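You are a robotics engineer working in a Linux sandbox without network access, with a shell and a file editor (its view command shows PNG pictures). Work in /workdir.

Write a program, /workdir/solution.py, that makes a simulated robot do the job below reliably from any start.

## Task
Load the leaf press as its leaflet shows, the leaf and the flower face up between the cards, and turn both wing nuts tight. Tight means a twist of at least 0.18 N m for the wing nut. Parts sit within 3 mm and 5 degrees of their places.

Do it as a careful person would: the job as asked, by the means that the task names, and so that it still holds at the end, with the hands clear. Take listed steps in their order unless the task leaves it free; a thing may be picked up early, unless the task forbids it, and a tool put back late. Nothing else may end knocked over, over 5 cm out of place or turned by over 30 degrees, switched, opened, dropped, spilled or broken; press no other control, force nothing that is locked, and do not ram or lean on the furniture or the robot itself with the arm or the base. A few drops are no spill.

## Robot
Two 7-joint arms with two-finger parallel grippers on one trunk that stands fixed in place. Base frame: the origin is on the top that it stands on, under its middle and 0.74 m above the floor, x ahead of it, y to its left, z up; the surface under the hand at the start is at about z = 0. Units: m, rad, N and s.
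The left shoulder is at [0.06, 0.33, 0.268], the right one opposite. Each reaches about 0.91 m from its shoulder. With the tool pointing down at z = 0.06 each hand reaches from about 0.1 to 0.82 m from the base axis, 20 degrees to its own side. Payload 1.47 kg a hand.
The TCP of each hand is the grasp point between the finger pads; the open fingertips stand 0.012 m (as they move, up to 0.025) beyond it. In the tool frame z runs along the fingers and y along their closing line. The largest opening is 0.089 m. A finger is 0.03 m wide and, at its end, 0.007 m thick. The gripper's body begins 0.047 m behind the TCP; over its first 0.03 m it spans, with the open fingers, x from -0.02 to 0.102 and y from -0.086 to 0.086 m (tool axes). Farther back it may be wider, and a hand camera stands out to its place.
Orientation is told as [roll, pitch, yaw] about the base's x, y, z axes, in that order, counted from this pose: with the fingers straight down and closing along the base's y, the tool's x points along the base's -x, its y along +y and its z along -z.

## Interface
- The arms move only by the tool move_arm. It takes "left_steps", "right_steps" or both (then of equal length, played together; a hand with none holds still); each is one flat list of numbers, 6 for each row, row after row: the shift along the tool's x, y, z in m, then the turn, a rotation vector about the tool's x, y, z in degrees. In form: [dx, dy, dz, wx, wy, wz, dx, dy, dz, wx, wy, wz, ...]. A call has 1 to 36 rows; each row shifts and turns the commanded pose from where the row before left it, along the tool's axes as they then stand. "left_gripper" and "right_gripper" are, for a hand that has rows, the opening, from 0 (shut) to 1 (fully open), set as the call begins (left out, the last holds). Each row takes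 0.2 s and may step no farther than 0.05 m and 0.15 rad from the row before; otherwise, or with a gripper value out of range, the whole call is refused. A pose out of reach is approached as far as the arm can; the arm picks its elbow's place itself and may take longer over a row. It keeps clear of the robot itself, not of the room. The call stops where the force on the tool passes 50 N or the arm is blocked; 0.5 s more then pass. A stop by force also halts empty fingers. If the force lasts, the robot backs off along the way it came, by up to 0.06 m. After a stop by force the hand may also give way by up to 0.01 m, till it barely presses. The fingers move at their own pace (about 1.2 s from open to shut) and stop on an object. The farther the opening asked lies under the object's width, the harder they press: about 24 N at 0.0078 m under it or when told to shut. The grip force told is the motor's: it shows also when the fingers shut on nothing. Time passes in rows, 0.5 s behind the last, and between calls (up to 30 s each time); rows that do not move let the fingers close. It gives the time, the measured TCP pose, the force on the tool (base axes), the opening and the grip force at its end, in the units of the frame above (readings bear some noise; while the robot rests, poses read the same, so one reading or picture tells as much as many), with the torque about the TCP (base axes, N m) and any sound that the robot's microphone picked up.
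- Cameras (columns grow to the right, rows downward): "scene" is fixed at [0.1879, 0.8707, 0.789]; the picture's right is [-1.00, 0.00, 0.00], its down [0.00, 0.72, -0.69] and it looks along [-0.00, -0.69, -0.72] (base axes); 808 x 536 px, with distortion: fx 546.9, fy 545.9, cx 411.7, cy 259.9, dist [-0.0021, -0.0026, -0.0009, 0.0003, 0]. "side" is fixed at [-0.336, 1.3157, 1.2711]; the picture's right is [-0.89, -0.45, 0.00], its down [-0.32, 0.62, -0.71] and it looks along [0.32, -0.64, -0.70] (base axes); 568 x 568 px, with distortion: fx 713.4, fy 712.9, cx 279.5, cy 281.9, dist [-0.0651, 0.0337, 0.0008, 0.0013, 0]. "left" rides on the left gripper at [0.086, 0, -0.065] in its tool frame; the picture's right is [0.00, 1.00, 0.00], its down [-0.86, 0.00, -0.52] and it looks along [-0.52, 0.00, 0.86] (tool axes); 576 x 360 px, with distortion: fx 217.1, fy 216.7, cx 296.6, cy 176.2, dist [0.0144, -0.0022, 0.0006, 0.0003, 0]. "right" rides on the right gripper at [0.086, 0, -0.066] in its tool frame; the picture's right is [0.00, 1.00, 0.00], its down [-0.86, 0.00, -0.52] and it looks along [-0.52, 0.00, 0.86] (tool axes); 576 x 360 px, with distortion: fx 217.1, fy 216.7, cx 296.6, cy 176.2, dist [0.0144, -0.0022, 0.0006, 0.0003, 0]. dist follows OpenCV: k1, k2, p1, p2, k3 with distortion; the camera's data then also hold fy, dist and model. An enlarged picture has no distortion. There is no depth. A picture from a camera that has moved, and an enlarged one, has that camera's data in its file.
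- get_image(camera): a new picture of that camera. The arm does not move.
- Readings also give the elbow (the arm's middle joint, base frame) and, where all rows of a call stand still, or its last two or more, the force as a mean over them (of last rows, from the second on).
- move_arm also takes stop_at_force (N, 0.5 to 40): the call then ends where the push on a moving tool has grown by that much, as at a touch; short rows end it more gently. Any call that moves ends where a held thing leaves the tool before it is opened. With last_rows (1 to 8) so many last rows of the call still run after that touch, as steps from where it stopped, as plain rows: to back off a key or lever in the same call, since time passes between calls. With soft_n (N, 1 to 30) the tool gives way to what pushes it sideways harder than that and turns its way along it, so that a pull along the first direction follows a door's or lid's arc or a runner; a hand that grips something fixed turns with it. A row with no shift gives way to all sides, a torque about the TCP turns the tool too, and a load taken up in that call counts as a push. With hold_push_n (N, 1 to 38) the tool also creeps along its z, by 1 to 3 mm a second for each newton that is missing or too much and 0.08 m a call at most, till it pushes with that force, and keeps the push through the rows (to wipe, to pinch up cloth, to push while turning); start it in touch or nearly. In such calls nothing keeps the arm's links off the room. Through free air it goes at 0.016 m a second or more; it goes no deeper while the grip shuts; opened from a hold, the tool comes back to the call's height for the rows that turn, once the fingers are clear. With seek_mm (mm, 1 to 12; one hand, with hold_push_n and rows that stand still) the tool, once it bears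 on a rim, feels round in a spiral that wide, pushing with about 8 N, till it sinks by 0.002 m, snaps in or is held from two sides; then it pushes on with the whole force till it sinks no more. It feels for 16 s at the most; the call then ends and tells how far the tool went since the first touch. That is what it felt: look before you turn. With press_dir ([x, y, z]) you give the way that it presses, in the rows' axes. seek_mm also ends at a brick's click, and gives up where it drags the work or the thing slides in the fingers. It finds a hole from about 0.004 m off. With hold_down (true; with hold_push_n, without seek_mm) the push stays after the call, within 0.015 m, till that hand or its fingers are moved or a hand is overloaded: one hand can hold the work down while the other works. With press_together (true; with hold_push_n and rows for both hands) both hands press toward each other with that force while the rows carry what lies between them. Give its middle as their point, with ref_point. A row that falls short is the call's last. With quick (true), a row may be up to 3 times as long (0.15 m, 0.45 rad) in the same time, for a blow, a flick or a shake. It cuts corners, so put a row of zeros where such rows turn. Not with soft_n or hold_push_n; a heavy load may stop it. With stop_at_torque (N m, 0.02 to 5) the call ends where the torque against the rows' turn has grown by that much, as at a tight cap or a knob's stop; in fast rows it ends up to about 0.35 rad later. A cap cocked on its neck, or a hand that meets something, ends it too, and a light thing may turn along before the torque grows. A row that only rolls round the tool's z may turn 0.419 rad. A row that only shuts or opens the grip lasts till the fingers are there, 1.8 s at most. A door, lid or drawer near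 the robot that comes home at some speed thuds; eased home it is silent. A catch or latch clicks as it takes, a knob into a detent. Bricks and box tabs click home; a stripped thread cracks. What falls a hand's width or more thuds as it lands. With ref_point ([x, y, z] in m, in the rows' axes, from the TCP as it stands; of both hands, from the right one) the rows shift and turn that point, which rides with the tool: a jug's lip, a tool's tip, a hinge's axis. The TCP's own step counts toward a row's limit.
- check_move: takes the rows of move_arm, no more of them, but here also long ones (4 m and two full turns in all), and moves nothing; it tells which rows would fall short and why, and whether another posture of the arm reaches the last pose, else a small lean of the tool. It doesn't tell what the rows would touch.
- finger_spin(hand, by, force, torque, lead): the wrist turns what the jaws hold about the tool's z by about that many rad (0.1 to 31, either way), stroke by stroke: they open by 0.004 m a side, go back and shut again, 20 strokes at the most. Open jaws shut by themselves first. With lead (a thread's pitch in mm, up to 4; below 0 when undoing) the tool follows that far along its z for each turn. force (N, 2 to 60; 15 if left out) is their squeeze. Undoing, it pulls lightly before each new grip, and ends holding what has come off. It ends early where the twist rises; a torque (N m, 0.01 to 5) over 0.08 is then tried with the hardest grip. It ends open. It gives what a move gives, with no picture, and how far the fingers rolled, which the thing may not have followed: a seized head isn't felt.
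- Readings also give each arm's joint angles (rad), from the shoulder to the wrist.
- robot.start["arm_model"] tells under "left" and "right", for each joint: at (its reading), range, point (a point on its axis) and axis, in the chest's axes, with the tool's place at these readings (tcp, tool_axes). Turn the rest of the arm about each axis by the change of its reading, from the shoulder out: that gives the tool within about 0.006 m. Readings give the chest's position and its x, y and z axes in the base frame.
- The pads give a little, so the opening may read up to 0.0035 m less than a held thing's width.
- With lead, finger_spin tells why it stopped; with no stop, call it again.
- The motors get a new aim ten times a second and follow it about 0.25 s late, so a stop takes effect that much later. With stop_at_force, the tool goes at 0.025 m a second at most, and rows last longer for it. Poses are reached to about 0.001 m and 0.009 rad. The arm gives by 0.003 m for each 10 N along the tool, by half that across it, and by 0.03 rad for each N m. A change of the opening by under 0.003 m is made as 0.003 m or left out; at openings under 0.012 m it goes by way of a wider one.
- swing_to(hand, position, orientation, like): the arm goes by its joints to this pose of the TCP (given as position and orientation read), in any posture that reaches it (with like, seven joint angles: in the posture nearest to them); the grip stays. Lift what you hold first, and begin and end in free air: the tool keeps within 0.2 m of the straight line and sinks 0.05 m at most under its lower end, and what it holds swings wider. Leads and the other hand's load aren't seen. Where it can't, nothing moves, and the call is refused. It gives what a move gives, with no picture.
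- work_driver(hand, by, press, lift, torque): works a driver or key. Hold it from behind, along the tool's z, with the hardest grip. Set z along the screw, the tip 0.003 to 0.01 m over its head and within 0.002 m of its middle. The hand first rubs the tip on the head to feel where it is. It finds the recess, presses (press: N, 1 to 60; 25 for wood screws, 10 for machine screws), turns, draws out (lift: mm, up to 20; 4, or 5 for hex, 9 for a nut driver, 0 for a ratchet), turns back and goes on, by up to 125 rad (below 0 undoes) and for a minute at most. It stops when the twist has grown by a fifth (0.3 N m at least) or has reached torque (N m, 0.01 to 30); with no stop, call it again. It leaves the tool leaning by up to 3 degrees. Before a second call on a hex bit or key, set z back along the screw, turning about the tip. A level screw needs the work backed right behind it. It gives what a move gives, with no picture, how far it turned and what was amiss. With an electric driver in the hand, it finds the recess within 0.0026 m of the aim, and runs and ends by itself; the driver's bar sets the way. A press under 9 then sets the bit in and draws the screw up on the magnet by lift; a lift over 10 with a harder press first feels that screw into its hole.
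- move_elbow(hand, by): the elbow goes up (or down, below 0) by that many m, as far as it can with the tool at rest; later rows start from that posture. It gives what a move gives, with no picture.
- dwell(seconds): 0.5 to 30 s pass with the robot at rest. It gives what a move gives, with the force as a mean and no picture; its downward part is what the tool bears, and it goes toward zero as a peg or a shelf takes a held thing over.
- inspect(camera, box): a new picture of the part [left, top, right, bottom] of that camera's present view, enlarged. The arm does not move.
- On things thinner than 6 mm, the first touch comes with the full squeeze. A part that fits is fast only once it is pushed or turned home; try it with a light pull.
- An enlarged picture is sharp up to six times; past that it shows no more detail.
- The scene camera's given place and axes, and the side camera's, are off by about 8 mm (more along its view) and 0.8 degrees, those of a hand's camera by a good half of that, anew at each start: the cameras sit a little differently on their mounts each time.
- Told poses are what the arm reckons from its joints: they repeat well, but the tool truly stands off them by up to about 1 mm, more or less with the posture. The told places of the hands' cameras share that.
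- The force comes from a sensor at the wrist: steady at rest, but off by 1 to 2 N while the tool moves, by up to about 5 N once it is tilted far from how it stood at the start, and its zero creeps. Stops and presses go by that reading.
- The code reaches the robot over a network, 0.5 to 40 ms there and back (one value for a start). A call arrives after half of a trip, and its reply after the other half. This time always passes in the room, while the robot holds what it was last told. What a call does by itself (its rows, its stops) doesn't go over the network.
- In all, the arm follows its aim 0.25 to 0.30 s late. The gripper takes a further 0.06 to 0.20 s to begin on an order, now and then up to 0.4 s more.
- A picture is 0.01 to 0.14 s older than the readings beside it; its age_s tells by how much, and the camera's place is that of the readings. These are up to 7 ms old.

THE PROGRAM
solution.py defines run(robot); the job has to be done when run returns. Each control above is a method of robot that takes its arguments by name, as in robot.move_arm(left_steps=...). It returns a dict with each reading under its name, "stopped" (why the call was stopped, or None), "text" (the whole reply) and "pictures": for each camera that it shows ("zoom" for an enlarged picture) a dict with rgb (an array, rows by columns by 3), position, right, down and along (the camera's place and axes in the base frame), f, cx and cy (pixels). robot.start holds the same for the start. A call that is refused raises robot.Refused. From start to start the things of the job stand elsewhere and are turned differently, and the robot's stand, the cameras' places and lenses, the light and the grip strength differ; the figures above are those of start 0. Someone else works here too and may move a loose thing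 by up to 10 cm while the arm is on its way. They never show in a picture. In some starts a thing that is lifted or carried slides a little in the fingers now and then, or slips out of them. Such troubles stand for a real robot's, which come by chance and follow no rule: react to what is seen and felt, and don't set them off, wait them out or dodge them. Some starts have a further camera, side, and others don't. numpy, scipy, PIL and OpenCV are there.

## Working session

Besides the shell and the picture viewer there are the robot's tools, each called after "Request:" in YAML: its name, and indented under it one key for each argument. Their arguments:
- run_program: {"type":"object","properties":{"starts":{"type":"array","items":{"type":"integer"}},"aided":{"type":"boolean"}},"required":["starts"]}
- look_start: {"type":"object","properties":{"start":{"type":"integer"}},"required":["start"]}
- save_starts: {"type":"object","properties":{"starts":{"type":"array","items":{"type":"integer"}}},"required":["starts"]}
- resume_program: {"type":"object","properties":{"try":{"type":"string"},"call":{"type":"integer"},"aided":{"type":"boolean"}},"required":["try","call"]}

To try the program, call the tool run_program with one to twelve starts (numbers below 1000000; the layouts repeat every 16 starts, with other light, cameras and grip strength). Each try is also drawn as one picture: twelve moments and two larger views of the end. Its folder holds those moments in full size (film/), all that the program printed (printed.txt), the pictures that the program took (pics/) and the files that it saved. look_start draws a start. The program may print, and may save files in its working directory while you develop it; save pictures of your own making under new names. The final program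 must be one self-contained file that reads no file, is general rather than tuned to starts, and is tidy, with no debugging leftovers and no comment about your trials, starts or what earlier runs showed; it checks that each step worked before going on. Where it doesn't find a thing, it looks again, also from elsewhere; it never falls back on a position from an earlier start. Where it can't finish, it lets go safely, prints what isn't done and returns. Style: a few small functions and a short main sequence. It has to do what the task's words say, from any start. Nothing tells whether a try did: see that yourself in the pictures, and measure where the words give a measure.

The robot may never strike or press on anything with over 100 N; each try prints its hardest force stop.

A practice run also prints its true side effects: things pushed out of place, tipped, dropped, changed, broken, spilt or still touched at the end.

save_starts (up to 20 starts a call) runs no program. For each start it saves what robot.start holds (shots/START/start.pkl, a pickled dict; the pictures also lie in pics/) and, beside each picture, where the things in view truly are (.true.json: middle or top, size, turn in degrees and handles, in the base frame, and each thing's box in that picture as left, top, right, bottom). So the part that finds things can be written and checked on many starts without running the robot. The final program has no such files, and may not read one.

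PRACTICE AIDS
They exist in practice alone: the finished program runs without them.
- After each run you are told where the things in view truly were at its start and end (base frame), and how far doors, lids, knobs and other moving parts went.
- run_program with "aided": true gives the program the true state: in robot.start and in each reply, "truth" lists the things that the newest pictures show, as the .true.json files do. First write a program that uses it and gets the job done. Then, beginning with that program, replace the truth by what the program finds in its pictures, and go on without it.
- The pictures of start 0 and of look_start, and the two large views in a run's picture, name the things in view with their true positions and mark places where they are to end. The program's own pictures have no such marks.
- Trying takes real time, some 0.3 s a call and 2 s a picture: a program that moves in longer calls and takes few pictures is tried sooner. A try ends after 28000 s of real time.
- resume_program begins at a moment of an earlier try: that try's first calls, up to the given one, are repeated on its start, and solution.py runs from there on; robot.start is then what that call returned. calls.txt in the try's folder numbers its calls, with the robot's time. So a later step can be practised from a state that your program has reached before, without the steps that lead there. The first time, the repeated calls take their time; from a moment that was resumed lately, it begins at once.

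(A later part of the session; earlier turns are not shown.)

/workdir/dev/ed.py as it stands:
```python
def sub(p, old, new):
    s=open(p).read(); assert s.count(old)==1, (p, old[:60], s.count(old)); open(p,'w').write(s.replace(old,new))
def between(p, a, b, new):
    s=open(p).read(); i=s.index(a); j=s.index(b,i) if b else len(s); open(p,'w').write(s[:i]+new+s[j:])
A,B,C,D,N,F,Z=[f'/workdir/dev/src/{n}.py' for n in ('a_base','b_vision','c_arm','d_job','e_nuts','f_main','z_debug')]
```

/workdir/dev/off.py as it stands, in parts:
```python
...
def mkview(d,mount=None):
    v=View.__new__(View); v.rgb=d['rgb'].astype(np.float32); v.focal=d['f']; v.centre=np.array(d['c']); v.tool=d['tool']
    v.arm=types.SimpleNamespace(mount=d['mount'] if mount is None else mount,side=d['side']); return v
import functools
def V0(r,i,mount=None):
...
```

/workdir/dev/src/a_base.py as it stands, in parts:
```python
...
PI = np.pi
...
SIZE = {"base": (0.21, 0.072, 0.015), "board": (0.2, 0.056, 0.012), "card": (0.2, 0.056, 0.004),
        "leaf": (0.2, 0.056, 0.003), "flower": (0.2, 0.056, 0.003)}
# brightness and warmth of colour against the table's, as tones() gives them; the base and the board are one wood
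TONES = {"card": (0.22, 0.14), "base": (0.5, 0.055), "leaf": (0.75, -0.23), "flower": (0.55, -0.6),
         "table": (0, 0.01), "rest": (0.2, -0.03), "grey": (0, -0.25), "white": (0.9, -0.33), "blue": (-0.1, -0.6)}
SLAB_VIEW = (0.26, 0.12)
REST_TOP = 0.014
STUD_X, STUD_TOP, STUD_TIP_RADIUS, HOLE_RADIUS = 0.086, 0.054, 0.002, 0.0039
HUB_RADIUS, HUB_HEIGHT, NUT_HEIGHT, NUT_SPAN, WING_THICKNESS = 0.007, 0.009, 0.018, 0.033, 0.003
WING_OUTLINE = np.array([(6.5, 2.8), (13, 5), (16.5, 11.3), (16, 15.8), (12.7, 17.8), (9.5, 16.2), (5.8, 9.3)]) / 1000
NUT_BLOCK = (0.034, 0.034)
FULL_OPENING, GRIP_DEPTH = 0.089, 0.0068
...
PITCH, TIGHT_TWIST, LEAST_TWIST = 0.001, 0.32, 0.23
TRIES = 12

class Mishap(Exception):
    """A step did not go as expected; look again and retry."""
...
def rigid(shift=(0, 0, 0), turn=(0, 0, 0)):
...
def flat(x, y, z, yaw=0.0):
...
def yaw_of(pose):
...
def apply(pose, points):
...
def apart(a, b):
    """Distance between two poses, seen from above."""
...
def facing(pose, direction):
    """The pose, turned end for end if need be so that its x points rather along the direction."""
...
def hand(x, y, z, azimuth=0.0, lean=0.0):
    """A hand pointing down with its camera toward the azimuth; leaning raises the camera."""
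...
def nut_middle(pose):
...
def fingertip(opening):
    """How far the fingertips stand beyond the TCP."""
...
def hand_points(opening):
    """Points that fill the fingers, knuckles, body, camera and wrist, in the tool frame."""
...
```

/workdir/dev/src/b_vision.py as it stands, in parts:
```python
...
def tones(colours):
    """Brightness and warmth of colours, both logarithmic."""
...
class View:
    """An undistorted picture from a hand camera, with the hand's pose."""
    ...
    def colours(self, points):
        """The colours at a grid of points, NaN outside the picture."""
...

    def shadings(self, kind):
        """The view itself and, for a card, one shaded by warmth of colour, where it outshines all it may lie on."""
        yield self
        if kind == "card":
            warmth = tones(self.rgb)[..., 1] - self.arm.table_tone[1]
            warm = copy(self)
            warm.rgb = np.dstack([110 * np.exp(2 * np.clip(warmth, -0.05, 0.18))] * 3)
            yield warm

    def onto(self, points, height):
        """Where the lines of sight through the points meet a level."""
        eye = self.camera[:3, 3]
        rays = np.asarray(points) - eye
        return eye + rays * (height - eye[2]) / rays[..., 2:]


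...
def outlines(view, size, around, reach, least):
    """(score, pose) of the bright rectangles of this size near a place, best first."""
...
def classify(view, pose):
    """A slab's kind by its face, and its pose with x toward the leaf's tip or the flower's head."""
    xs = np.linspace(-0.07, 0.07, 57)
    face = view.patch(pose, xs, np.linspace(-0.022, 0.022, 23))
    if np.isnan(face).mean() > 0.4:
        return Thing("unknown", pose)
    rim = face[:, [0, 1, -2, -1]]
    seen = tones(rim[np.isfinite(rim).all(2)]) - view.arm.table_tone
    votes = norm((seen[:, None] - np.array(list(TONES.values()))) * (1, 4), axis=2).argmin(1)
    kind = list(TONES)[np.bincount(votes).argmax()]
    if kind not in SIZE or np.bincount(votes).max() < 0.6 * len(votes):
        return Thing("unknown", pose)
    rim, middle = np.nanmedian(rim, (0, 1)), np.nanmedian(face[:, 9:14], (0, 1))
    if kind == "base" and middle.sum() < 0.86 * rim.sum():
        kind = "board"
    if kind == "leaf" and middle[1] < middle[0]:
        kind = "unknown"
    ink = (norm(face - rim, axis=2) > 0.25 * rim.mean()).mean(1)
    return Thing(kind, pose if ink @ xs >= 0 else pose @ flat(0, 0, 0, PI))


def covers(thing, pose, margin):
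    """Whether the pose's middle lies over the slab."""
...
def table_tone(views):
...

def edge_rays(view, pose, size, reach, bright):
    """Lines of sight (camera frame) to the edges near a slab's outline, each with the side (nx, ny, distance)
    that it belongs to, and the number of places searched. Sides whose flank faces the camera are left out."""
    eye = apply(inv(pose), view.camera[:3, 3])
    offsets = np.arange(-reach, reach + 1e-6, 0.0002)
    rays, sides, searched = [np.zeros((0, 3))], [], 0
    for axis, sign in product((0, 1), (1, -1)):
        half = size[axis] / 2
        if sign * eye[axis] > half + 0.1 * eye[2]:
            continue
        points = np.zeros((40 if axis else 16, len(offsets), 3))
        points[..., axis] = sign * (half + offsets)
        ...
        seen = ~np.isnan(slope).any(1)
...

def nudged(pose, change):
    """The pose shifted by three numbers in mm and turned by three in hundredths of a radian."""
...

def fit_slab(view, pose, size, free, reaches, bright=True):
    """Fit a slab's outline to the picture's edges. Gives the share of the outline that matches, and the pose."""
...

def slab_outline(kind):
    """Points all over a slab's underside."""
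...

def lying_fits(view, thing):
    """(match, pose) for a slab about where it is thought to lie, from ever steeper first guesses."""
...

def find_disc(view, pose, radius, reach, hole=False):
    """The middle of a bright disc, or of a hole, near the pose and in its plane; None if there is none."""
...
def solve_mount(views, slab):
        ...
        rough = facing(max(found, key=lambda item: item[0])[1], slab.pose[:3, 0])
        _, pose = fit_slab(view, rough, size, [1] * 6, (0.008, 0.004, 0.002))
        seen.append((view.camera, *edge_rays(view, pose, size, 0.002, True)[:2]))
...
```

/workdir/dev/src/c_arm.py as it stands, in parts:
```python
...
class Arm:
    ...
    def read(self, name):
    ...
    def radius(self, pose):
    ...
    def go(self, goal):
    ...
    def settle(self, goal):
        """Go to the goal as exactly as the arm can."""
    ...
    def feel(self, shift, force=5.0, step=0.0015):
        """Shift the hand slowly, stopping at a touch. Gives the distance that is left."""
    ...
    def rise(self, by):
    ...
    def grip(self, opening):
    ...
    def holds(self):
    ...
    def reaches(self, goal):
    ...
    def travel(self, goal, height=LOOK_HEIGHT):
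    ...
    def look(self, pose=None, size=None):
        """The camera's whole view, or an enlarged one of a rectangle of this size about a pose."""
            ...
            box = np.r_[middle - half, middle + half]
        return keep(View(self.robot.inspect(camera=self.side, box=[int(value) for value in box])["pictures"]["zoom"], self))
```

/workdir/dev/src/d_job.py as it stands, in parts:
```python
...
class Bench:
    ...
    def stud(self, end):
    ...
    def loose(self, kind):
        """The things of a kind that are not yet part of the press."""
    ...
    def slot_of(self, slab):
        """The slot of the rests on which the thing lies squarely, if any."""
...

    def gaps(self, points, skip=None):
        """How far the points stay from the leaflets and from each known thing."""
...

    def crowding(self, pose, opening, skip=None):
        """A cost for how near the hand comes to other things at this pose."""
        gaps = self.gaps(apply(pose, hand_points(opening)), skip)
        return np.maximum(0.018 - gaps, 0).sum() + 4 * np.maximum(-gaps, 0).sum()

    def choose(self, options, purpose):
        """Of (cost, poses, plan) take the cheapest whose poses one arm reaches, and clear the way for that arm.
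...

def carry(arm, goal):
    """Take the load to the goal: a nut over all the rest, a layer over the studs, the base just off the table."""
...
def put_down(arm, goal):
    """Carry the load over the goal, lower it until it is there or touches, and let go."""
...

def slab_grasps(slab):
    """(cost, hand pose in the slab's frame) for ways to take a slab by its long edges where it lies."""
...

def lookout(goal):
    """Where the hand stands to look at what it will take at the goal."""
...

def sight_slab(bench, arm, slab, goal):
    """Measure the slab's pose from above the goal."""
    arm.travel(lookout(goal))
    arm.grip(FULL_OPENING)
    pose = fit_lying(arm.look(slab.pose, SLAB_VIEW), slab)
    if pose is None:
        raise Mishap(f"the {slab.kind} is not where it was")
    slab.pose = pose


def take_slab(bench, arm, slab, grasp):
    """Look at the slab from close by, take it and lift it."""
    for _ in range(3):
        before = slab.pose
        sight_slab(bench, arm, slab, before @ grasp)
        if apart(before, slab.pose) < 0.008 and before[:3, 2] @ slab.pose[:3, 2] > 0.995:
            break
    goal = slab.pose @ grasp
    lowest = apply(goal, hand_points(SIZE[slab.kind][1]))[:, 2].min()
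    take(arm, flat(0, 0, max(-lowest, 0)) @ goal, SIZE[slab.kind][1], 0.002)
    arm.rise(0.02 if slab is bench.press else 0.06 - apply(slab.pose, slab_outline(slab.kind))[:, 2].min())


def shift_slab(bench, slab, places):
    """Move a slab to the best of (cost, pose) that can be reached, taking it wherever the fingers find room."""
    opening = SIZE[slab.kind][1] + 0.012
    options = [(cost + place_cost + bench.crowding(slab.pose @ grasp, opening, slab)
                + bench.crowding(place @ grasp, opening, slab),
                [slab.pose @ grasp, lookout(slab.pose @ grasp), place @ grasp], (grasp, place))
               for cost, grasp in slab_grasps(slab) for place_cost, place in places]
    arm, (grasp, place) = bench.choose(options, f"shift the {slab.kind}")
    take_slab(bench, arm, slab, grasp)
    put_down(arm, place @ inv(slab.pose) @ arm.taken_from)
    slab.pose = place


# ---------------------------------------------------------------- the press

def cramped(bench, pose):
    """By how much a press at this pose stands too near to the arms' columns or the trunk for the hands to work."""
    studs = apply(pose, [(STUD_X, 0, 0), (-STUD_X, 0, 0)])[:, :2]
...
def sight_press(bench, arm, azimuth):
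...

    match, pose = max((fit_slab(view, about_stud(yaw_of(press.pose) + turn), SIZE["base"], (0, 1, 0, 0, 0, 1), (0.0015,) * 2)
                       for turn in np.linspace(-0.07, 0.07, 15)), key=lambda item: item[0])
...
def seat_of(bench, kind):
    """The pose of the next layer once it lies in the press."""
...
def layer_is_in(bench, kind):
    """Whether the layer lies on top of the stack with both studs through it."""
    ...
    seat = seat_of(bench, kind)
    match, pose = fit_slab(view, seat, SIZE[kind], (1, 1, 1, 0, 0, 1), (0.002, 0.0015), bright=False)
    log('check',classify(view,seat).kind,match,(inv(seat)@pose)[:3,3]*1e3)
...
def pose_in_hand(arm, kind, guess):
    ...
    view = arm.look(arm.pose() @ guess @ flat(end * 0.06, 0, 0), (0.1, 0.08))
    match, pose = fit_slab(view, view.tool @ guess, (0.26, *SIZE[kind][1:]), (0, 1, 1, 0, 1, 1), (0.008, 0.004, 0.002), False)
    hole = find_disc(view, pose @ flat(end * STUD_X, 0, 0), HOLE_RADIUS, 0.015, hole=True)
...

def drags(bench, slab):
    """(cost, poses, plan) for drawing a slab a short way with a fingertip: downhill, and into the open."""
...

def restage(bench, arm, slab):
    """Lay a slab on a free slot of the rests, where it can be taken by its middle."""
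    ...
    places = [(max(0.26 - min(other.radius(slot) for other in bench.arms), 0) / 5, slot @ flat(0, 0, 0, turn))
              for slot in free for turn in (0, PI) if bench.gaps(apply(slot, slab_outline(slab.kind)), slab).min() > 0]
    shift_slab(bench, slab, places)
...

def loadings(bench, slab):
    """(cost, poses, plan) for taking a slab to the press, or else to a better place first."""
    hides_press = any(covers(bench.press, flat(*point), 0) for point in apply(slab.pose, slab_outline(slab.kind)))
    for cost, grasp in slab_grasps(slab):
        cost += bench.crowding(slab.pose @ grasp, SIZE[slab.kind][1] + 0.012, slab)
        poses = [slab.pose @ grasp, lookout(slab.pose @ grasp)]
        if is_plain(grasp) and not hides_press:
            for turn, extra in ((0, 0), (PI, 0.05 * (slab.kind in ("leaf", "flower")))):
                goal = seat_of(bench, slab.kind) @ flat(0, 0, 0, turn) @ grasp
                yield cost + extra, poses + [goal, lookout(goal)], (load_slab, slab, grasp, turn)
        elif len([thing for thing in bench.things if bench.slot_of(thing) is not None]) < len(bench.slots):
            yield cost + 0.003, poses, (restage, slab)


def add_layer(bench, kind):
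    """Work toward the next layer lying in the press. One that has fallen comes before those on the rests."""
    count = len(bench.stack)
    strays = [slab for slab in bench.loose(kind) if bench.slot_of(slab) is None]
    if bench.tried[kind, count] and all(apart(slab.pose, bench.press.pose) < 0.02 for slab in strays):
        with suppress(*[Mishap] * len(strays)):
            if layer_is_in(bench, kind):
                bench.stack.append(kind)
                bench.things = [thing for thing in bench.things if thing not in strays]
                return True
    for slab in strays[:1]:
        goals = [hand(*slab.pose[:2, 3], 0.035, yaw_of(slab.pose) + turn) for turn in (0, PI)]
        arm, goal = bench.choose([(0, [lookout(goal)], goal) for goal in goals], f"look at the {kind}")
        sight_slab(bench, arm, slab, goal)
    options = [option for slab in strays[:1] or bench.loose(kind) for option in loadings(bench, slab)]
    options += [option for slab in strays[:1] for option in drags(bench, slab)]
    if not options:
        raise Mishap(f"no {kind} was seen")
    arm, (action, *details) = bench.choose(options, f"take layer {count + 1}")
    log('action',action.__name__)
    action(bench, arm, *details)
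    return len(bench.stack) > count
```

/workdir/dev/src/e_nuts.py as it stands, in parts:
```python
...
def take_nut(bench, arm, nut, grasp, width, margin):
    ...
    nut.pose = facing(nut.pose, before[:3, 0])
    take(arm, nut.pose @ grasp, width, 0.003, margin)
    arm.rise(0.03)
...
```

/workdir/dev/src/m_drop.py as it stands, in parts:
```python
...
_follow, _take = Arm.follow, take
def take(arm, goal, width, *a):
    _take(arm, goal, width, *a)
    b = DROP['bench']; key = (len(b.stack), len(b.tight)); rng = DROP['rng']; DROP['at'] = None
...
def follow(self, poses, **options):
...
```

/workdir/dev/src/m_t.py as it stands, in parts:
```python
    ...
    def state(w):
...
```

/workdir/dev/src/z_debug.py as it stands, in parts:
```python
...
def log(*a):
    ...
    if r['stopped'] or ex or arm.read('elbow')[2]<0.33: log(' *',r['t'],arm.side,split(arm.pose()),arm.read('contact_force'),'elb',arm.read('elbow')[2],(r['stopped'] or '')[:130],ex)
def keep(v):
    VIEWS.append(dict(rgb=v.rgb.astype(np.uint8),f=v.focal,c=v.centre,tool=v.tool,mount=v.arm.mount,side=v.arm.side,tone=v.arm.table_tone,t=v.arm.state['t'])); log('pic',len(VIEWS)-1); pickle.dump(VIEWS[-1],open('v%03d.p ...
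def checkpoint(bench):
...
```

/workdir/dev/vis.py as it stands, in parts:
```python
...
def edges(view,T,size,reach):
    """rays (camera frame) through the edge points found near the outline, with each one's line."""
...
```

View /workdir/dev/a.png

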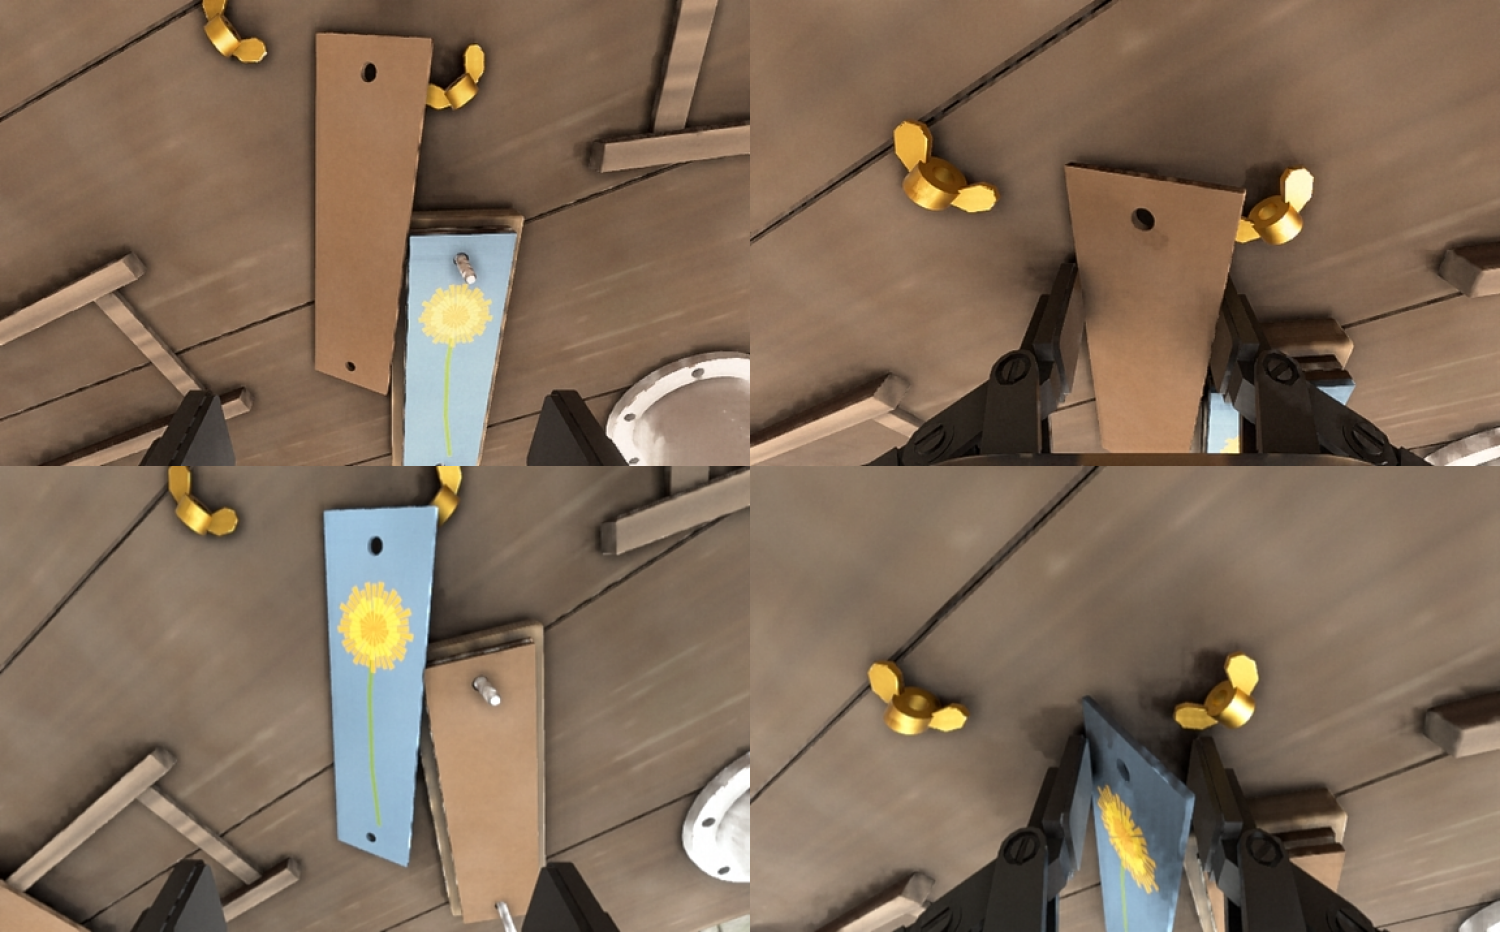

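```bash
cd /workdir; cp -r dev/src dev/src_037; python - <<'E'
import sys; sys.path.insert(0,'dev')
from ed import *
sub(A,'''TONES = {"card": (0.22, 0.14), "base": (0.5, 0.055), "leaf": (0.75, -0.23), "flower": (0.55, -0.6),
         "table": (0, 0.01), "rest": (0.2, -0.03), "grey": (0, -0.25), "white": (0.9, -0.33), "blue": (-0.1, -0.6)}
SLAB_VIEW = (0.26, 0.12)
REST_TOP = 0.014
''','''TONES = {"card": (0.22, 0.145), "base": (0.45, 0.055), "leaf": (0.75, -0.25), "flower": (0.5, -0.6),
         "table": (0, 0.01), "rest": (0.2, -0.03), "grey": (0, -0.25), "blue": (-0.1, -0.6)}
SLAB_VIEW = (0.26, 0.12)
REST_TOP, RAIL_X, RAIL_BLOCK = 0.014, 0.06, (0.014, 0.076)
''')
sub(A,'NUT_BLOCK = (0.034, 0.034)','NUT_BLOCK, STUD_BLOCK = (0.034, 0.034), (0.01, 0.01)')
sub(A,'TRIES = 12','TRIES = 20')
between(B,'    def shadings(self, kind):','    def onto(','''    def shadings(self, kind):
        """The view itself and, for a card or the blue blotter, one shaded by warmth of colour,
        in which it outshines all that it may lie on."""
        yield self
        if kind in ("card", "flower"):
            warmth = tones(self.rgb)[..., 1] - self.arm.table_tone[1]
            level = 2 * np.clip(warmth, -0.05, 0.18) if kind == "card" else np.clip(-warmth, 0.1, 0.6) - 0.2
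            shaded = copy(self)
            shaded.rgb = np.dstack([110 * np.exp(level)] * 3)
            yield shaded

''')
sub(B,'* (1, 4), axis=2)','* (1, 7), axis=2)')
sub(B,'''    if kind == "leaf" and middle[1] < middle[0]:''','''    if kind == "leaf" and middle[1] < 1.03 * max(middle[0], middle[2]):''')
between(B,'def edge_rays(','def nudged(','''def edge_rays(view, pose, size, reach, bright, flank=0.0):
    """Lines of sight (camera frame) to the edges near a slab's outline, each with the side (nx, ny, distance,
    width of its flank as seen) that it belongs to, and the number of places searched. Sides whose flank faces
    the camera count only if the flank's height is given."""
    eye = apply(inv(pose), view.camera[:3, 3])
    rays, sides, searched = [np.zeros((0, 3))], [], 0
    for axis, sign in product((0, 1), (1, -1)):
        half = size[axis] / 2
        if sign * eye[axis] > half + 0.1 * eye[2] and not flank:
            continue
        band = np.clip((sign * eye[axis] - half) / max(eye[2], 0.01), 0, 2) * flank
        offsets = np.arange(-reach, reach + band + 1e-6, 0.0002)
        points = np.zeros((40 if axis else 16, len(offsets), 3))
        points[..., axis] = sign * (half + offsets)
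        points[..., 1 - axis] = np.linspace(-1, 1, len(points))[:, None] * (size[1 - axis] / 2 - 0.004)
        slope = np.gradient(cv2.GaussianBlur(view.colours(apply(pose, points)), (9, 1), 1.5), axis=1)
        slope = -slope.sum(2) if bright else abs(slope).sum(2)
        seen = ~np.isnan(slope).any(1)
        slope, points = slope[seen], points[seen]
        peak, top = slope.argmax(1), slope.max(1)
        weight = np.maximum(slope - top[:, None] / 2, 0) * (abs(np.arange(len(offsets)) - peak[:, None]) < 8)
        good = (top > 1.5) & (peak > 1) & (peak < len(offsets) - 2)
        hits = (points * weight[..., None]).sum(1)[good] / weight.sum(1)[good, None]
        rays.append(apply(inv(view.camera) @ pose, hits))
        sides += [(sign * (axis == 0), sign * (axis == 1), half, band)] * len(hits)
        searched += seen.sum()
    return np.vstack(rays), np.array(sides).reshape(-1, 4), searched


def misfit(camera, pose, rays, sides):
    """How far, in mm, each line of sight passes from its side of the slab."""
    camera = inv(pose) @ camera
    rays = rays @ camera[:3, :3].T
    hits = camera[:2, 3] - rays[:, :2] * camera[2, 3] / rays[:, 2:]
    beyond = (hits * sides[:, :2]).sum(1) - sides[:, 2]
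    return (beyond - 0.9 * np.clip(beyond, 0, sides[:, 3])) * 1000


''')
between(B,'def fit_slab(','def slab_outline(','''def fit_slab(views, pose, size, free, reaches, bright=True, flank=0.0):
    """Fit a slab's outline to the pictures' edges. Gives the share of the outline that matches, and the pose."""
    for reach in reaches:
        seen = [(view.camera, *edge_rays(view, pose, size, reach, bright, flank)) for view in views]

        def errors(x):
            moved = nudged(pose, x * free)
            return np.concatenate([misfit(camera, moved, rays, sides) for camera, rays, sides, _ in seen] + [x / 30])

        result = least_squares(errors, np.zeros(6), loss="cauchy", f_scale=reach * 150, max_nfev=30)
        pose = nudged(pose, result.x * free)
    return (abs(result.fun[:-6]) < 0.6).sum() / max(sum(searched for *_, searched in seen), 40), pose


''')
between(B,'def lying_fits(','def find_disc(','''def lying_fits(views, thing):
    """(match, pose) for a slab about where it is thought to lie, from ever steeper first guesses."""
    size = length, width, thickness = SIZE[thing.kind]
    for roll, shaded in product((0, 0.35, 0.7, 1.0), zip(*[view.shadings(thing.kind) for view in views])):
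        for _, rough in outlines(shaded[0], (length, width * np.cos(roll)), thing.pose[:3, 3], 0.04, 0.45)[:2]:
            for side, pitch in product((1, -1) if roll else (1,), (0, 0.15, -0.15)):
                pose = facing(rough, thing.pose[:3, 0]) @ rigid(turn=(side * roll, pitch, 0))
                _, pose = fit_slab(shaded, pose, size, [1] * 6, (0.012, 0.006, 0.003), True, thickness)
                match, pose = fit_slab(views, pose, size, [1] * 6, (0.002, 0.002), False, thickness)
                if (-0.004 < apply(pose, slab_outline(thing.kind))[:, 2].min() < STUD_TOP + 0.005
                        and any(classify(view, pose).kind == thing.kind for view in views)):
                    yield match, pose


def fit_lying(views, thing):
    """The exact pose of a slab that lies, perhaps aslant, about where it is thought to; None if there is none."""
    best, found = 0.55, None
    for match, pose in lying_fits(views, thing):
        if match > best:
            best, found = match, pose
        if match > 0.88:
            break
    log('lying',thing.kind,best,*(() if found is None else (found[:3,3],np.degrees(yaw_of(found)),np.degrees(np.arcsin(found[2,:2])),VERSUS(views,found))))
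    return found


''')
sub(B,'fit_slab(view, rough, size, [1] * 6, (0.008','fit_slab([view], rough, size, [1] * 6, (0.008')

between(D,'    def gaps(self','    def crowding(','''    def blocks(self, skip):
        """The top face and the size of all that is known to stand on the table, but for one thing."""
        blocks = [(flat(*nut_middle(thing.pose) + (0, 0, 0.01)), NUT_BLOCK) if thing.kind == "nut"
                  else (thing.pose, SIZE[thing.kind]) for thing in self.things if thing is not skip]
        blocks += [(slot @ flat(x, 0, 0), RAIL_BLOCK) for slot in self.slots for x in (RAIL_X, -RAIL_X)]
        if skip is not self.press:
            blocks += [(self.press.pose, SIZE["base"])]
            blocks += [(flat(0, 0, self.stack_top - SIZE["base"][2]) @ self.press.pose, SIZE[kind]) for kind in self.stack[-1:]]
            blocks += [(flat(*self.stud(end) + (0, 0, 0.01)), NUT_BLOCK) if end in self.tight
                       else (flat(*self.stud(end)), STUD_BLOCK) for end in (1, -1)]
        return blocks

    def clearances(self, points, skip):
        """For each block and point, how far the point lies beside the block and how far above it."""
        poses, sizes = zip(*[(inv(pose), size[:2]) for pose, size in self.blocks(skip)])
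        local = np.array([apply(pose, points) for pose in poses])
        return (abs(local[..., :2]) - np.array(sizes)[:, None] / 2).max(2), local[..., 2]

    def gaps(self, points, skip=None):
        """How far the points stay from the leaflets and from each known thing."""
        beside = abs(points[:, 1:2] - self.leaflets[:, 1]) < 0.03
        ahead = np.where(beside, self.leaflets[:, 0], 1).min(1) + 0.5 * points[:, 2] - points[:, 0]
        return np.r_[ahead.min(), np.maximum(*self.clearances(points, skip)).min(1)]

    def clash(self, points, skip):
        """By how much the points would have to rise to clear the table and what stands on it."""
        beside, above = self.clearances(points, skip)
        return -above[beside < 0.0025].min(initial=points[:, 2].min())

''')
sub(D,'''        return np.maximum(0.018 - gaps, 0).sum() + 4 * np.maximum(-gaps, 0).sum()''','''        return 0.5 * np.maximum(0.018 - gaps, 0).sum() + 4.5 * np.maximum(-gaps, 0).sum()''')
between(D,'def take(arm','def carry(','''def take(arm, goal, width, spare, margin=0.012, probe=0.0):
    """Bring the open fingers down to the goal and close them on something of this width. They may stop short
    of the goal by the spare distance, on whatever it lies on, and they feel for that by so much deeper."""
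    arm.grip(min(width + margin, FULL_OPENING))
    approach = goal[:3, 2]
    arm.go(rigid(-0.07 * approach) @ goal)
    if arm.feel(0.035 * approach, 6, 0.004):
        raise Mishap("something is in the hand's way")
    arm.settle(rigid(-0.035 * approach) @ goal)
    growth = fingertip(width) - fingertip(width + margin)
    deeper = growth + probe if probe else 0
    short = arm.feel((0.035 + deeper) * approach)
    if short > deeper + spare:
        raise Mishap("the fingers came down on something")
    back = max(growth - 0.0004, 0.001) - margin / 2 * abs(goal[2, 1]) if short else 0
    arm.go(rigid(-max(back, deeper - short) * approach) @ arm.aim)
    arm.grip(max(width - 0.006, 0))
    arm.follow([arm.aim])
    log('took',arm.read('grip_width'),width,arm.read('gripper_force'),short,deeper,arm.read('contact_force'))
    if not arm.holds() or abs(arm.read("grip_width") - width) > 0.004:
        raise Mishap("the fingers did not close on the part")
    arm.taken_from = arm.pose()


''')
between(D,'def slab_grasps(','def lookout(','''def span(kind, grasp):
    """The slab's width between the fingers."""
    return abs(grasp[1:3, 1]) @ SIZE[kind][1:]


def edge_grasp(kind, offset, azimuth, lean, slant):
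    """The hand's pose in a slab's frame, with the fingers on its long edges and the slab aslant between them."""
    _, width, thickness = SIZE[kind]
    depth = GRIP_DEPTH + (width * abs(np.sin(slant)) - thickness * np.cos(slant)) / 2
    tips = rigid((offset, 0, -thickness / 2), (-slant, 0, 0)) @ hand(0, 0, -depth, azimuth, lean)
    return tips @ flat(0, 0, -fingertip(span(kind, tips)))


def slab_grasps(bench, slab, pose):
    """(cost, hand pose to take it, hand pose to lay it down) in the slab's frame, for the ways in which the
    fingers find room to take a slab that lies at the pose."""
    roll = np.arcsin(pose[2, 1])
    leans = (0, 0.26, -0.26) + ((0.52, -0.45) if SIZE[slab.kind][2] > 0.01 else ())
    slants = [np.copysign(slant, roll) for slant in (0, 0.14, 0.26, 0.34, 0.42) if -0.06 < abs(roll) - slant < 0.65]
    for offset, azimuth, lean, slant in product(np.linspace(-0.09, 0.09, 13), (0, PI), leans, slants):
        grasp = edge_grasp(slab.kind, offset, azimuth, lean, slant)
        width = span(slab.kind, grasp)
        bite = GRIP_DEPTH - bench.clash(apply(pose @ grasp, np.r_[hand_points(width), hand_points(width + 0.012)]), slab)
        if bite > 0.0013:
            cost = 0.15 * abs(offset) + 0.03 * abs(lean) + 0.2 * slant ** 2 + 12 * max(0.003 - bite, 0)
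            raised = flat(0, 0, max(GRIP_DEPTH - bite, 0)) @ pose @ grasp
            yield (cost + bench.crowding(raised, width + 0.012, slab), grasp,
                   edge_grasp(slab.kind, offset, azimuth, lean, 0))


def is_plain(grasp):
    return abs(grasp[0, 3]) < 1e-6 and grasp[2, 2] < -0.9999


''')
between(D,'def sight_slab(','# ---------------------------------------------------------------- the press','''def sight_slab(bench, arm, slab, goal):
    """Measure the slab's pose from above the goal and from a little to the side of that."""
    arm.travel(lookout(goal))
    arm.grip(FULL_OPENING)
    views = [arm.look(slab.pose, SLAB_VIEW)]
    asides = [flat(*side * 0.06 * goal[:2, 1], 0) @ lookout(goal) for side in (1, -1)]
    for aside in sorted(asides, key=lambda pose: abs(pose[1, 3] - bench.press.pose[1, 3])):
        if arm.radius(aside) > 0.2 and arm.reaches(aside):
            arm.go(aside)
            views.append(arm.look(slab.pose, SLAB_VIEW))
            break
    pose = fit_lying(views, slab)
    if pose is None:
        raise Mishap(f"the {slab.kind} is not where it was")
    slab.pose = pose


def take_slab(bench, arm, slab, grasp):
    """Look at the slab from close by, take it and lift it."""
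    for _ in range(3):
        before = slab.pose
        sight_slab(bench, arm, slab, before @ grasp)
        if apart(before, slab.pose) < 0.015:
            break
    arm.go(lookout(slab.pose @ grasp))
    take(arm, slab.pose @ grasp, span(slab.kind, grasp), GRIP_DEPTH - 0.0015, probe=0.002)
    arm.rise(0.02 if slab is bench.press else max(0.06 - apply(slab.pose, slab_outline(slab.kind))[:, 2].min(), 0.02))


def shift_slab(bench, slab, places):
    """Move a slab to the best of (cost, pose) that can be reached, taking it wherever the fingers find room."""
    opening = SIZE[slab.kind][1] + 0.012
    options = [(cost + place_cost + bench.crowding(place @ level, opening, slab),
                [slab.pose @ grasp, lookout(slab.pose @ grasp), place @ level], (grasp, place, level))
               for cost, grasp, level in slab_grasps(bench, slab, slab.pose) for place_cost, place in places]
    arm, (grasp, place, level) = bench.choose(options, f"shift the {slab.kind}")
    log('grasp',grasp[0,3],np.degrees(np.arcsin(grasp[2,1])))
    take_slab(bench, arm, slab, grasp)
    put_down(arm, place @ level)
    slab.pose = place


''')
sub(D,'fit_slab(view, about_stud','fit_slab([view], about_stud')
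sub(D,'fit_slab(view, seat,','fit_slab([view], seat,')
sub(D,'fit_slab(view, view.tool @ guess','fit_slab([view], view.tool @ guess')
between(D,'def drags(','def restage(','''def prospect(bench, slab, shift):
    """A cost for shifting a slab: for what it would run into, and for the best grasp that it would leave."""
    outline = apply(slab.pose, slab_outline(slab.kind))
    blocked = max(bench.clash(outline + share * shift, slab) for share in (0, 0.5, 1)) - bench.clash(outline, slab)
    if shift @ slab.pose[:3, 2] > 0.25 * norm(shift):
        return 4 * blocked + 0.04
    return 4 * blocked + min([cost for cost, *_ in slab_grasps(bench, slab, rigid(shift) @ slab.pose)] + [0.1])


def nudges(bench, slab):
    """(cost, poses, plan) for shifting a slab with the shut fingers: pushing at an edge, or drawing it by its face."""
    half = np.array(SIZE[slab.kind]) / 2
    for (axis, distance), sign in product(((0, 0.03), (0, 0.055), (1, 0.022), (1, 0.045)), (1, -1)):
        way = flat(0, 0, 0, yaw_of(slab.pose))[:3, axis] * sign
        slope = way @ slab.pose[:3, 2]
        if slope < -0.15 or slope > 0.5 and distance > 0.03:
            continue
        cost = 0.035 + 0.1 * distance + prospect(bench, slab, distance * way)
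        stand_off = (0.021, 0.013)[axis]
        for aside, turn in product((None, 0, 0.5, -0.5), (0, PI)):
            point = np.zeros(3)
            if aside is not None:
                point[axis], point[1 - axis] = -sign * half[axis], aside * half[1 - axis]
            contact = hand(*apply(slab.pose, point) + (0, 0, fingertip(0)), yaw_of(slab.pose) + turn)
            path = [rigid(along * way) @ contact for along in np.linspace(0, distance, 4)]
            if aside is None:
                if slope < 0.2:
                    yield cost + 0.015, [path[0], lookout(path[0]), path[-1]], (draw_slab, slab, path[0], distance * way)
                continue
            path = [rigid(-stand_off * way) @ contact] + [rigid((0.006 - stand_off) * way) @ pose for pose in path]
            depth = min(-max(bench.clash(apply(pose, hand_points(0)), slab) for pose in path) - 0.0007, 0.012)
            if depth > 0.002:
                start, end = flat(0, 0, -depth) @ path[0], flat(0, 0, -depth) @ path[-1]
                yield (cost + 0.1 * abs(point[1 - axis]) + 3 * max(0.005 - depth, 0), [start, lookout(start), end],
                       (push_slab, slab, start, end[:3, 3] - start[:3, 3]))


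def touch_down(arm, goal):
    """Bring the shut fingers down at the goal, to a little below it at most. Gives how far above it they touch."""
    arm.travel(lookout(goal))
    arm.grip(0)
    arm.go(flat(0, 0, 0.04) @ goal)
    return arm.feel((0, 0, -0.044), 3) - 0.004


def push_slab(bench, arm, slab, start, shift):
    height = touch_down(arm, start)
    if height > 0.004:
        raise Mishap("the fingers came down on something")
    arm.rise(max(-height - 0.001, 0) + 0.001)
    left = arm.feel(shift, 8, 0.003)
    log('pushed',height,left,shift)
    arm.go(rigid(-0.3 * shift) @ arm.aim)
    arm.rise(0.07)
    slab.pose = rigid(0.8 * shift) @ slab.pose


def draw_slab(bench, arm, slab, start, shift):
    if touch_down(arm, start) < -0.0035:
        raise Mishap(f"the fingers did not meet the {slab.kind}")
    arm.follow([rigid(share * shift) @ arm.aim for share in np.linspace(0, 1, 30)], hold_push_n=5)
    log('drawn',shift,arm.read('contact_force'))
    arm.rise(0.07)
    slab.pose = rigid(0.8 * shift) @ slab.pose


''')
sub(D,'if bench.gaps(apply(slot, slab_outline(slab.kind)), slab).min() > 0]','if bench.clash(apply(slot, slab_outline(slab.kind)), slab) < 0.001]')
between(D,'def loadings(',None,'''def loadings(bench, slab):
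    """(cost, poses, plan) for taking a slab to the press, or else to a better place first."""
    hides_press = any(covers(bench.press, flat(*point), 0) for point in apply(slab.pose, slab_outline(slab.kind)))
    free_slot = len([thing for thing in bench.things if bench.slot_of(thing) is not None]) < len(bench.slots)
    for cost, grasp, _ in slab_grasps(bench, slab, slab.pose):
        poses = [slab.pose @ grasp, lookout(slab.pose @ grasp)]
        if is_plain(grasp) and not hides_press:
            for turn, extra in ((0, 0), (PI, 0.06 * (slab.kind in ("leaf", "flower")))):
                goal = seat_of(bench, slab.kind) @ flat(0, 0, 0, turn) @ grasp
                yield cost + extra, poses + [goal, lookout(goal)], (load_slab, slab, grasp, turn)
        elif free_slot:
            yield cost + (0.005 if bench.slot_of(slab) is None else 0.02), poses, (restage, slab)


def has_landed(bench, kind, strays):
    """Whether a layer that was last seen in the fingers has come to lie in the press."""
    if any(apart(slab.pose, bench.press.pose) > 0.02 for slab in strays):
        return False
    try:
        return layer_is_in(bench, kind)
    except Mishap:
        if not strays:
            raise
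        return False


def add_layer(bench, kind):
    """Work toward the next layer lying in the press. One that has fallen comes before those on the rests."""
    count = len(bench.stack)
    strays = [slab for slab in bench.loose(kind) if bench.slot_of(slab) is None]
    if bench.tried[kind, count] and has_landed(bench, kind, strays):
        bench.stack.append(kind)
        bench.things = [thing for thing in bench.things if thing not in strays]
        return True
    options = []
    for slab in strays[:1]:
        goals = [hand(*slab.pose[:2, 3], 0.035, yaw_of(slab.pose) + turn) for turn in (0, PI)]
        arm, goal = bench.choose([(0, [lookout(goal)], goal) for goal in goals], f"look at the {kind}")
        sight_slab(bench, arm, slab, goal)
        options += nudges(bench, slab)
    options += [option for slab in strays[:1] or bench.loose(kind) for option in loadings(bench, slab)]
    if not options:
        raise Mishap(f"no {kind} was seen where it can be taken")
    arm, (action, *details) = bench.choose(options, f"take layer {count + 1}")
    log('action',action.__name__)
    action(bench, arm, *details)
    return len(bench.stack) > count

''')
sub(N,'take(arm, nut.pose @ grasp, width, 0.003, margin)','take(arm, nut.pose @ grasp, width, 0.003, margin, 0.003 * (width > WING_THICKNESS))')
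sub(C,'''        return keep(View(self.robot.inspect(camera=self.side, box=[int(value) for value in box])["pictures"]["zoom"], self))''',
'''        reply = self.robot.inspect(camera=self.side, box=[int(value) for value in box])
        return keep(View(reply["pictures"]["zoom"], self), reply)''')
sub(Z,'def keep(v):\n','''def VERSUS(views,pose):
    c=apply(pose,(0,0,-0.002)); near=[t for v in views for t in getattr(v,'truth',[]) if t['size'][0] in (0.2,0.21) and norm(np.array(t['centre'][:2])-c[:2])<0.03]
    if not near: return ''
    t=min(near,key=lambda t:norm(np.array(t['centre'])-c)); d=(apply(pose,(0,0,-t['size'][2]/2))-t['centre'])*1e3
    return 'err(%.0f %.0f %.0f) tilt %d'%(*d,t['tilt'])
def keep(v,reply):
    v.truth=reply.get('truth',[])
''')
sub(Z,"t=v.arm.state['t']))","t=v.arm.state['t'],truth=v.truth))")
s=open('dev/off.py').read()
s=s.replace("side=d['side']); return v\nimport functools","side=d['side']); v.truth=d.get('truth',[]); return v\nz=open('/workdir/dev/src/z_debug.py').read(); exec(z[z.index('def VERSUS'):z.index('def keep')])\nimport functools")
open('dev/off.py','w').write(s)
s=open('dev/src/m_drop.py').read().replace('def take(arm, goal, width, *a):\n    _take(arm, goal, width, *a)','def take(arm, goal, width, *a, **k):\n    _take(arm, goal, width, *a, **k)')
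open('dev/src/m_drop.py','w').write(s)
E
dev/mk.sh m_drop.py; cat dev/t21.py
```

```text
from off import *
import time,re
def surveys(name):
    L=open(rundir(name)+'/log.txt').read().split('\n'); pics=[]; first=True
    for l in L:
        if l.startswith('pic'): pics.append(int(l.split()[1]))
        if l.startswith('survey'):
            yield (pics[:6] if first else pics[-6:]); first=False
if __name__=='__main__':
  for name in sys.argv[1:]:
    cp=pickle.load(open(rundir(name)+'/cp_0_0.pkl','rb')); M={a['side']:a['mount'] for a in cp['arms']}
    for ids in list(surveys(name))[:4]:
        views=[V(name,i) for i in ids]; t=time.time()
        for v in views: v.arm.mount=M[v.arm.side]
        sl=find_slabs(views,[("card",0.017),("base",0.015),("card",0.045)],0.55)
        print(name,ids[0],' '.join('%s %.2f(%d,%d,%d)'%(s.kind,s.score,*s.pose[:2,3]*1e3,np.degrees(yaw_of(s.pose))) for s in sl))
```

```bash
cd /workdir; sed -i 's/sl=find_slabs(views,\[("card",0.017),("base",0.015),("card",0.045)\],0.55)/sl=find_slabs(views,"card",(0.017,0.045),0.58)/' dev/t21.py; nproc; for r in 030_start48 030_start50 030_start52 030_start58 031_start65 031_start67 031_start69 031_start70; do python dev/t21.py $r > /tmp/o_$r.txt 2>&1 & done; wait; cat /tmp/o_03*.txt | cut -c1-330; ls runs | tr '\n' ' '
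```

```text
2
030_start48 0 leaf 0.95(255,-207,-21) flower 0.95(360,272,20) card 0.93(285,-127,158) card 0.92(300,432,20) card 0.92(327,352,20) board 0.84(175,524,174) base 0.78(232,57,3) flower 0.67(225,692,180)
030_start48 19 flower 0.95(360,272,20) card 0.92(285,-125,158) card 0.92(327,352,20) card 0.91(300,434,20) base 0.81(235,55,-21) board 0.81(172,522,-9) flower 0.62(302,687,0) leaf 0.60(305,-229,-21)
030_start48 60 board 0.95(285,257,-3) card 0.87(202,49,158) flower 0.65(357,690,180) flower 0.58(252,690,180)
030_start50 0 board 0.95(370,347,-42) leaf 0.95(365,-440,-9) flower 0.95(252,18,-6) card 0.92(380,-355,171) card 0.90(275,187,174) card 0.89(260,102,174) base 0.77(272,-182,15) flower 0.63(302,492,0) leaf 0.62(300,589,176) card 0.58(360,839,180)
030_start50 19 leaf 0.96(362,-440,-9) board 0.95(370,349,-42) flower 0.95(252,15,-6) card 0.92(377,-355,171) card 0.90(262,105,174) card 0.90(270,187,174) base 0.80(260,-170,-9) leaf 0.69(302,609,180) leaf 0.68(310,664,180) flower 0.61(305,497,0) board 0.59(260,-149,167) base 0.57(375,359,-42)
030_start50 58 board 0.95(285,157,-36) card 0.87(235,-170,171) flower 0.64(300,490,0) leaf 0.59(375,644,0) card 0.56(227,664,89)
030_start52 0 board 0.95(390,602,-45) leaf 0.95(235,-154,6) flower 0.95(250,385,-9) card 0.92(227,-69,6) card 0.90(262,472,171) card 0.90(277,555,171) base 0.78(245,167,-18) flower 0.64(302,790,0)
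030_start52 64 board 0.92(222,142,-6) flower 0.60(170,792,-3)
030_start58 0 flower 0.95(227,-25,6) leaf 0.94(275,-480,-12) board 0.93(365,310,101) card 0.92(290,-395,167) card 0.91(217,62,6) card 0.90(207,147,6) base 0.78(187,-172,9) leaf 0.72(250,569,180) card 0.66(257,809,174) flower 0.63(252,445,0) base 0.58(372,307,105)
031_start65 0 flower 0.95(287,69,0) board 0.94(272,389,33) leaf 0.94(245,-372,-12) card 0.92(265,-290,167) card 0.92(287,242,0) card 0.91(285,160,0) base 0.83(215,-77,92) leaf 0.61(277,747,0) card 0.57(170,644,6) flower 0.55(277,547,3)
031_start65 21 flower 0.95(287,69,0) leaf 0.95(245,-375,-12) card 0.92(287,157,0) card 0.91(287,242,0) board 0.91(290,402,36) card 0.77(292,-112,-102) flower 0.72(255,542,0) leaf 0.71(247,670,0) card 0.67(257,907,176) base 0.66(215,-150,-90) base 0.61(215,-37,92) flower 0.60(117,542,0)
031_start65 31 leaf 0.95(245,-372,-12) flower 0.94(287,70,0) board 0.94(272,390,33) card 0.91(287,242,0) card 0.91(287,157,0) card 0.86(295,-112,-102) base 0.84(210,-82,92) flower 0.63(267,512,0) card 0.56(105,637,180)
031_start65 45 flower 0.95(287,70,0) board 0.95(272,389,33) leaf 0.94(247,-375,-12) card 0.92(287,242,0) card 0.91(287,160,0) card 0.84(190,-87,92) leaf 0.60(275,745,0) card 0.57(170,645,6)
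031_start67 0 leaf 0.95(292,-367,0) board 0.95(255,389,-132) flower 0.94(245,72,0) card 0.92(290,-280,0) card 0.91(247,244,0) card 0.89(245,157,0) base 0.83(232,-87,96) leaf 0.68(247,697,-177) flower 0.62(255,537,0) card 0.57(172,647,3) base 0.57(272,377,48)
031_start67 21 leaf 0.95(290,-367,0) flower 0.95(245,70,0) board 0.94(255,388,-132) card 0.90(245,157,0) card 0.90(247,245,0) leaf 0.73(250,670,180) base 0.71(237,-82,-81) leaf 0.63(240,623,180) card 0.56(302,-79,96) flower 0.54(152,535,0) base 0.54(275,383,48) flower 0.52(160,933,-30)
031_start67 28 leaf 0.96(292,-365,0) board 0.95(255,389,-132) flower 0.94(245,72,0) card 0.90(247,245,0) card 0.89(245,159,0) base 0.83(227,-92,96) leaf 0.68(260,675,180) card 0.62(290,-87,-84) card 0.59(270,372,48) flower 0.58(252,550,0) flower 0.56(242,512,0)
031_start67 38 leaf 0.95(292,-367,0) board 0.95(255,388,-132) flower 0.95(245,72,0) card 0.91(247,245,0) card 0.89(247,157,0) base 0.84(232,-87,96) leaf 0.70(247,699,180) flower 0.62(255,538,0) card 0.60(300,-77,-84) base 0.56(265,388,48) card 0.56(172,647,3)
031_start69 0 leaf 0.95(315,-415,-15) flower 0.94(275,18,3) card 0.93(337,-330,165) board 0.93(302,332,81) card 0.91(270,105,3) card 0.91(267,190,3) base 0.80(212,-157,-21) flower 0.62(302,494,0) leaf 0.62(317,587,176) card 0.61(222,592,-3) card 0.58(360,842,180)
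031_start69 21 leaf 0.95(315,-414,-15) flower 0.95(275,17,3) board 0.92(302,330,81) card 0.91(267,190,3) card 0.91(270,104,3) card 0.74(280,-149,158) base 0.73(190,-174,-24) leaf 0.69(310,665,180) flower 0.58(305,498,-3)
031_start69 29 leaf 0.95(317,-415,-15) flower 0.95(275,19,3) board 0.92(302,330,81) card 0.91(267,191,3) card 0.89(270,105,3) card 0.77(277,-147,156) base 0.70(190,-175,-24) flower 0.65(302,490,0)
031_start69 37 leaf 0.95(317,-414,-15) flower 0.94(275,20,3) board 0.92(302,330,81) card 0.91(270,105,3) card 0.91(267,193,3) base 0.80(190,-177,-21) card 0.72(280,-149,156) leaf 0.66(302,590,176) flower 0.64(302,492,0) card 0.61(222,592,-3) card 0.58(360,840,180)
031_start70 0 leaf 0.95(225,-198,15) board 0.94(240,518,-66) flower 0.94(317,209,-3) card 0.91(202,-113,15) card 0.91(320,380,176) card 0.91(317,295,176) base 0.80(247,60,6) flower 0.63(300,693,0) flower 0.55(175,685,-3)
031_start70 20 leaf 0.96(225,-197,15) flower 0.94(315,209,-3) card 0.92(322,379,176) card 0.90(320,294,176) board 0.90(242,514,-66) card 0.77(292,19,6) base 0.77(252,89,9) leaf 0.73(302,914,0) flower 0.63(302,684,0) card 0.61(202,787,0) flower 0.55(437,684,0)
031_start70 30 leaf 0.95(225,-197,15) flower 0.94(315,210,-3) board 0.94(240,518,113) card 0.92(320,382,176) card 0.90(317,295,176) base 0.83(235,65,9) card 0.78(290,9,6) flower 0.64(297,690,0)
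031_start70 38 leaf 0.95(225,-197,15) board 0.94(242,517,113) flower 0.93(317,209,-3) card 0.92(322,380,176) card 0.91(320,295,176) base 0.84(232,64,6) card 0.77(292,9,6) flower 0.62(302,692,0) flower 0.54(180,684,0)
002_start1 003_start8 004_start8 005_start0 006_start0 007_start0 008_start11 009_start12 010_start12 011_start16 011_start17 011_start18 011_start19 011_start20 011_start21 011_start22 011_start23 012_start24 012_start25 012_start26 012_start27 012_start28 012_start29 012_start30 012_start31 013_start12 014_start0 015_start0 016_start0 017_start0 018_start0 019_start1 019_start3 019_start7 019_start9 020_start1 020_start9 021_start1 022_start1 023_start1 024_start1 025_start1 026_start1 027_start7 028_start7 029_start32 029_start34 029_start36 029_start37 029_start38 029_start42 030_start48 030_start50 030_start52 030_start53 030_start54 030_start58 031_start65 031_start67 031_start69 031_start70 032_start70 033_start70 034_start53 035_start69 036_start53 037_start69 
```

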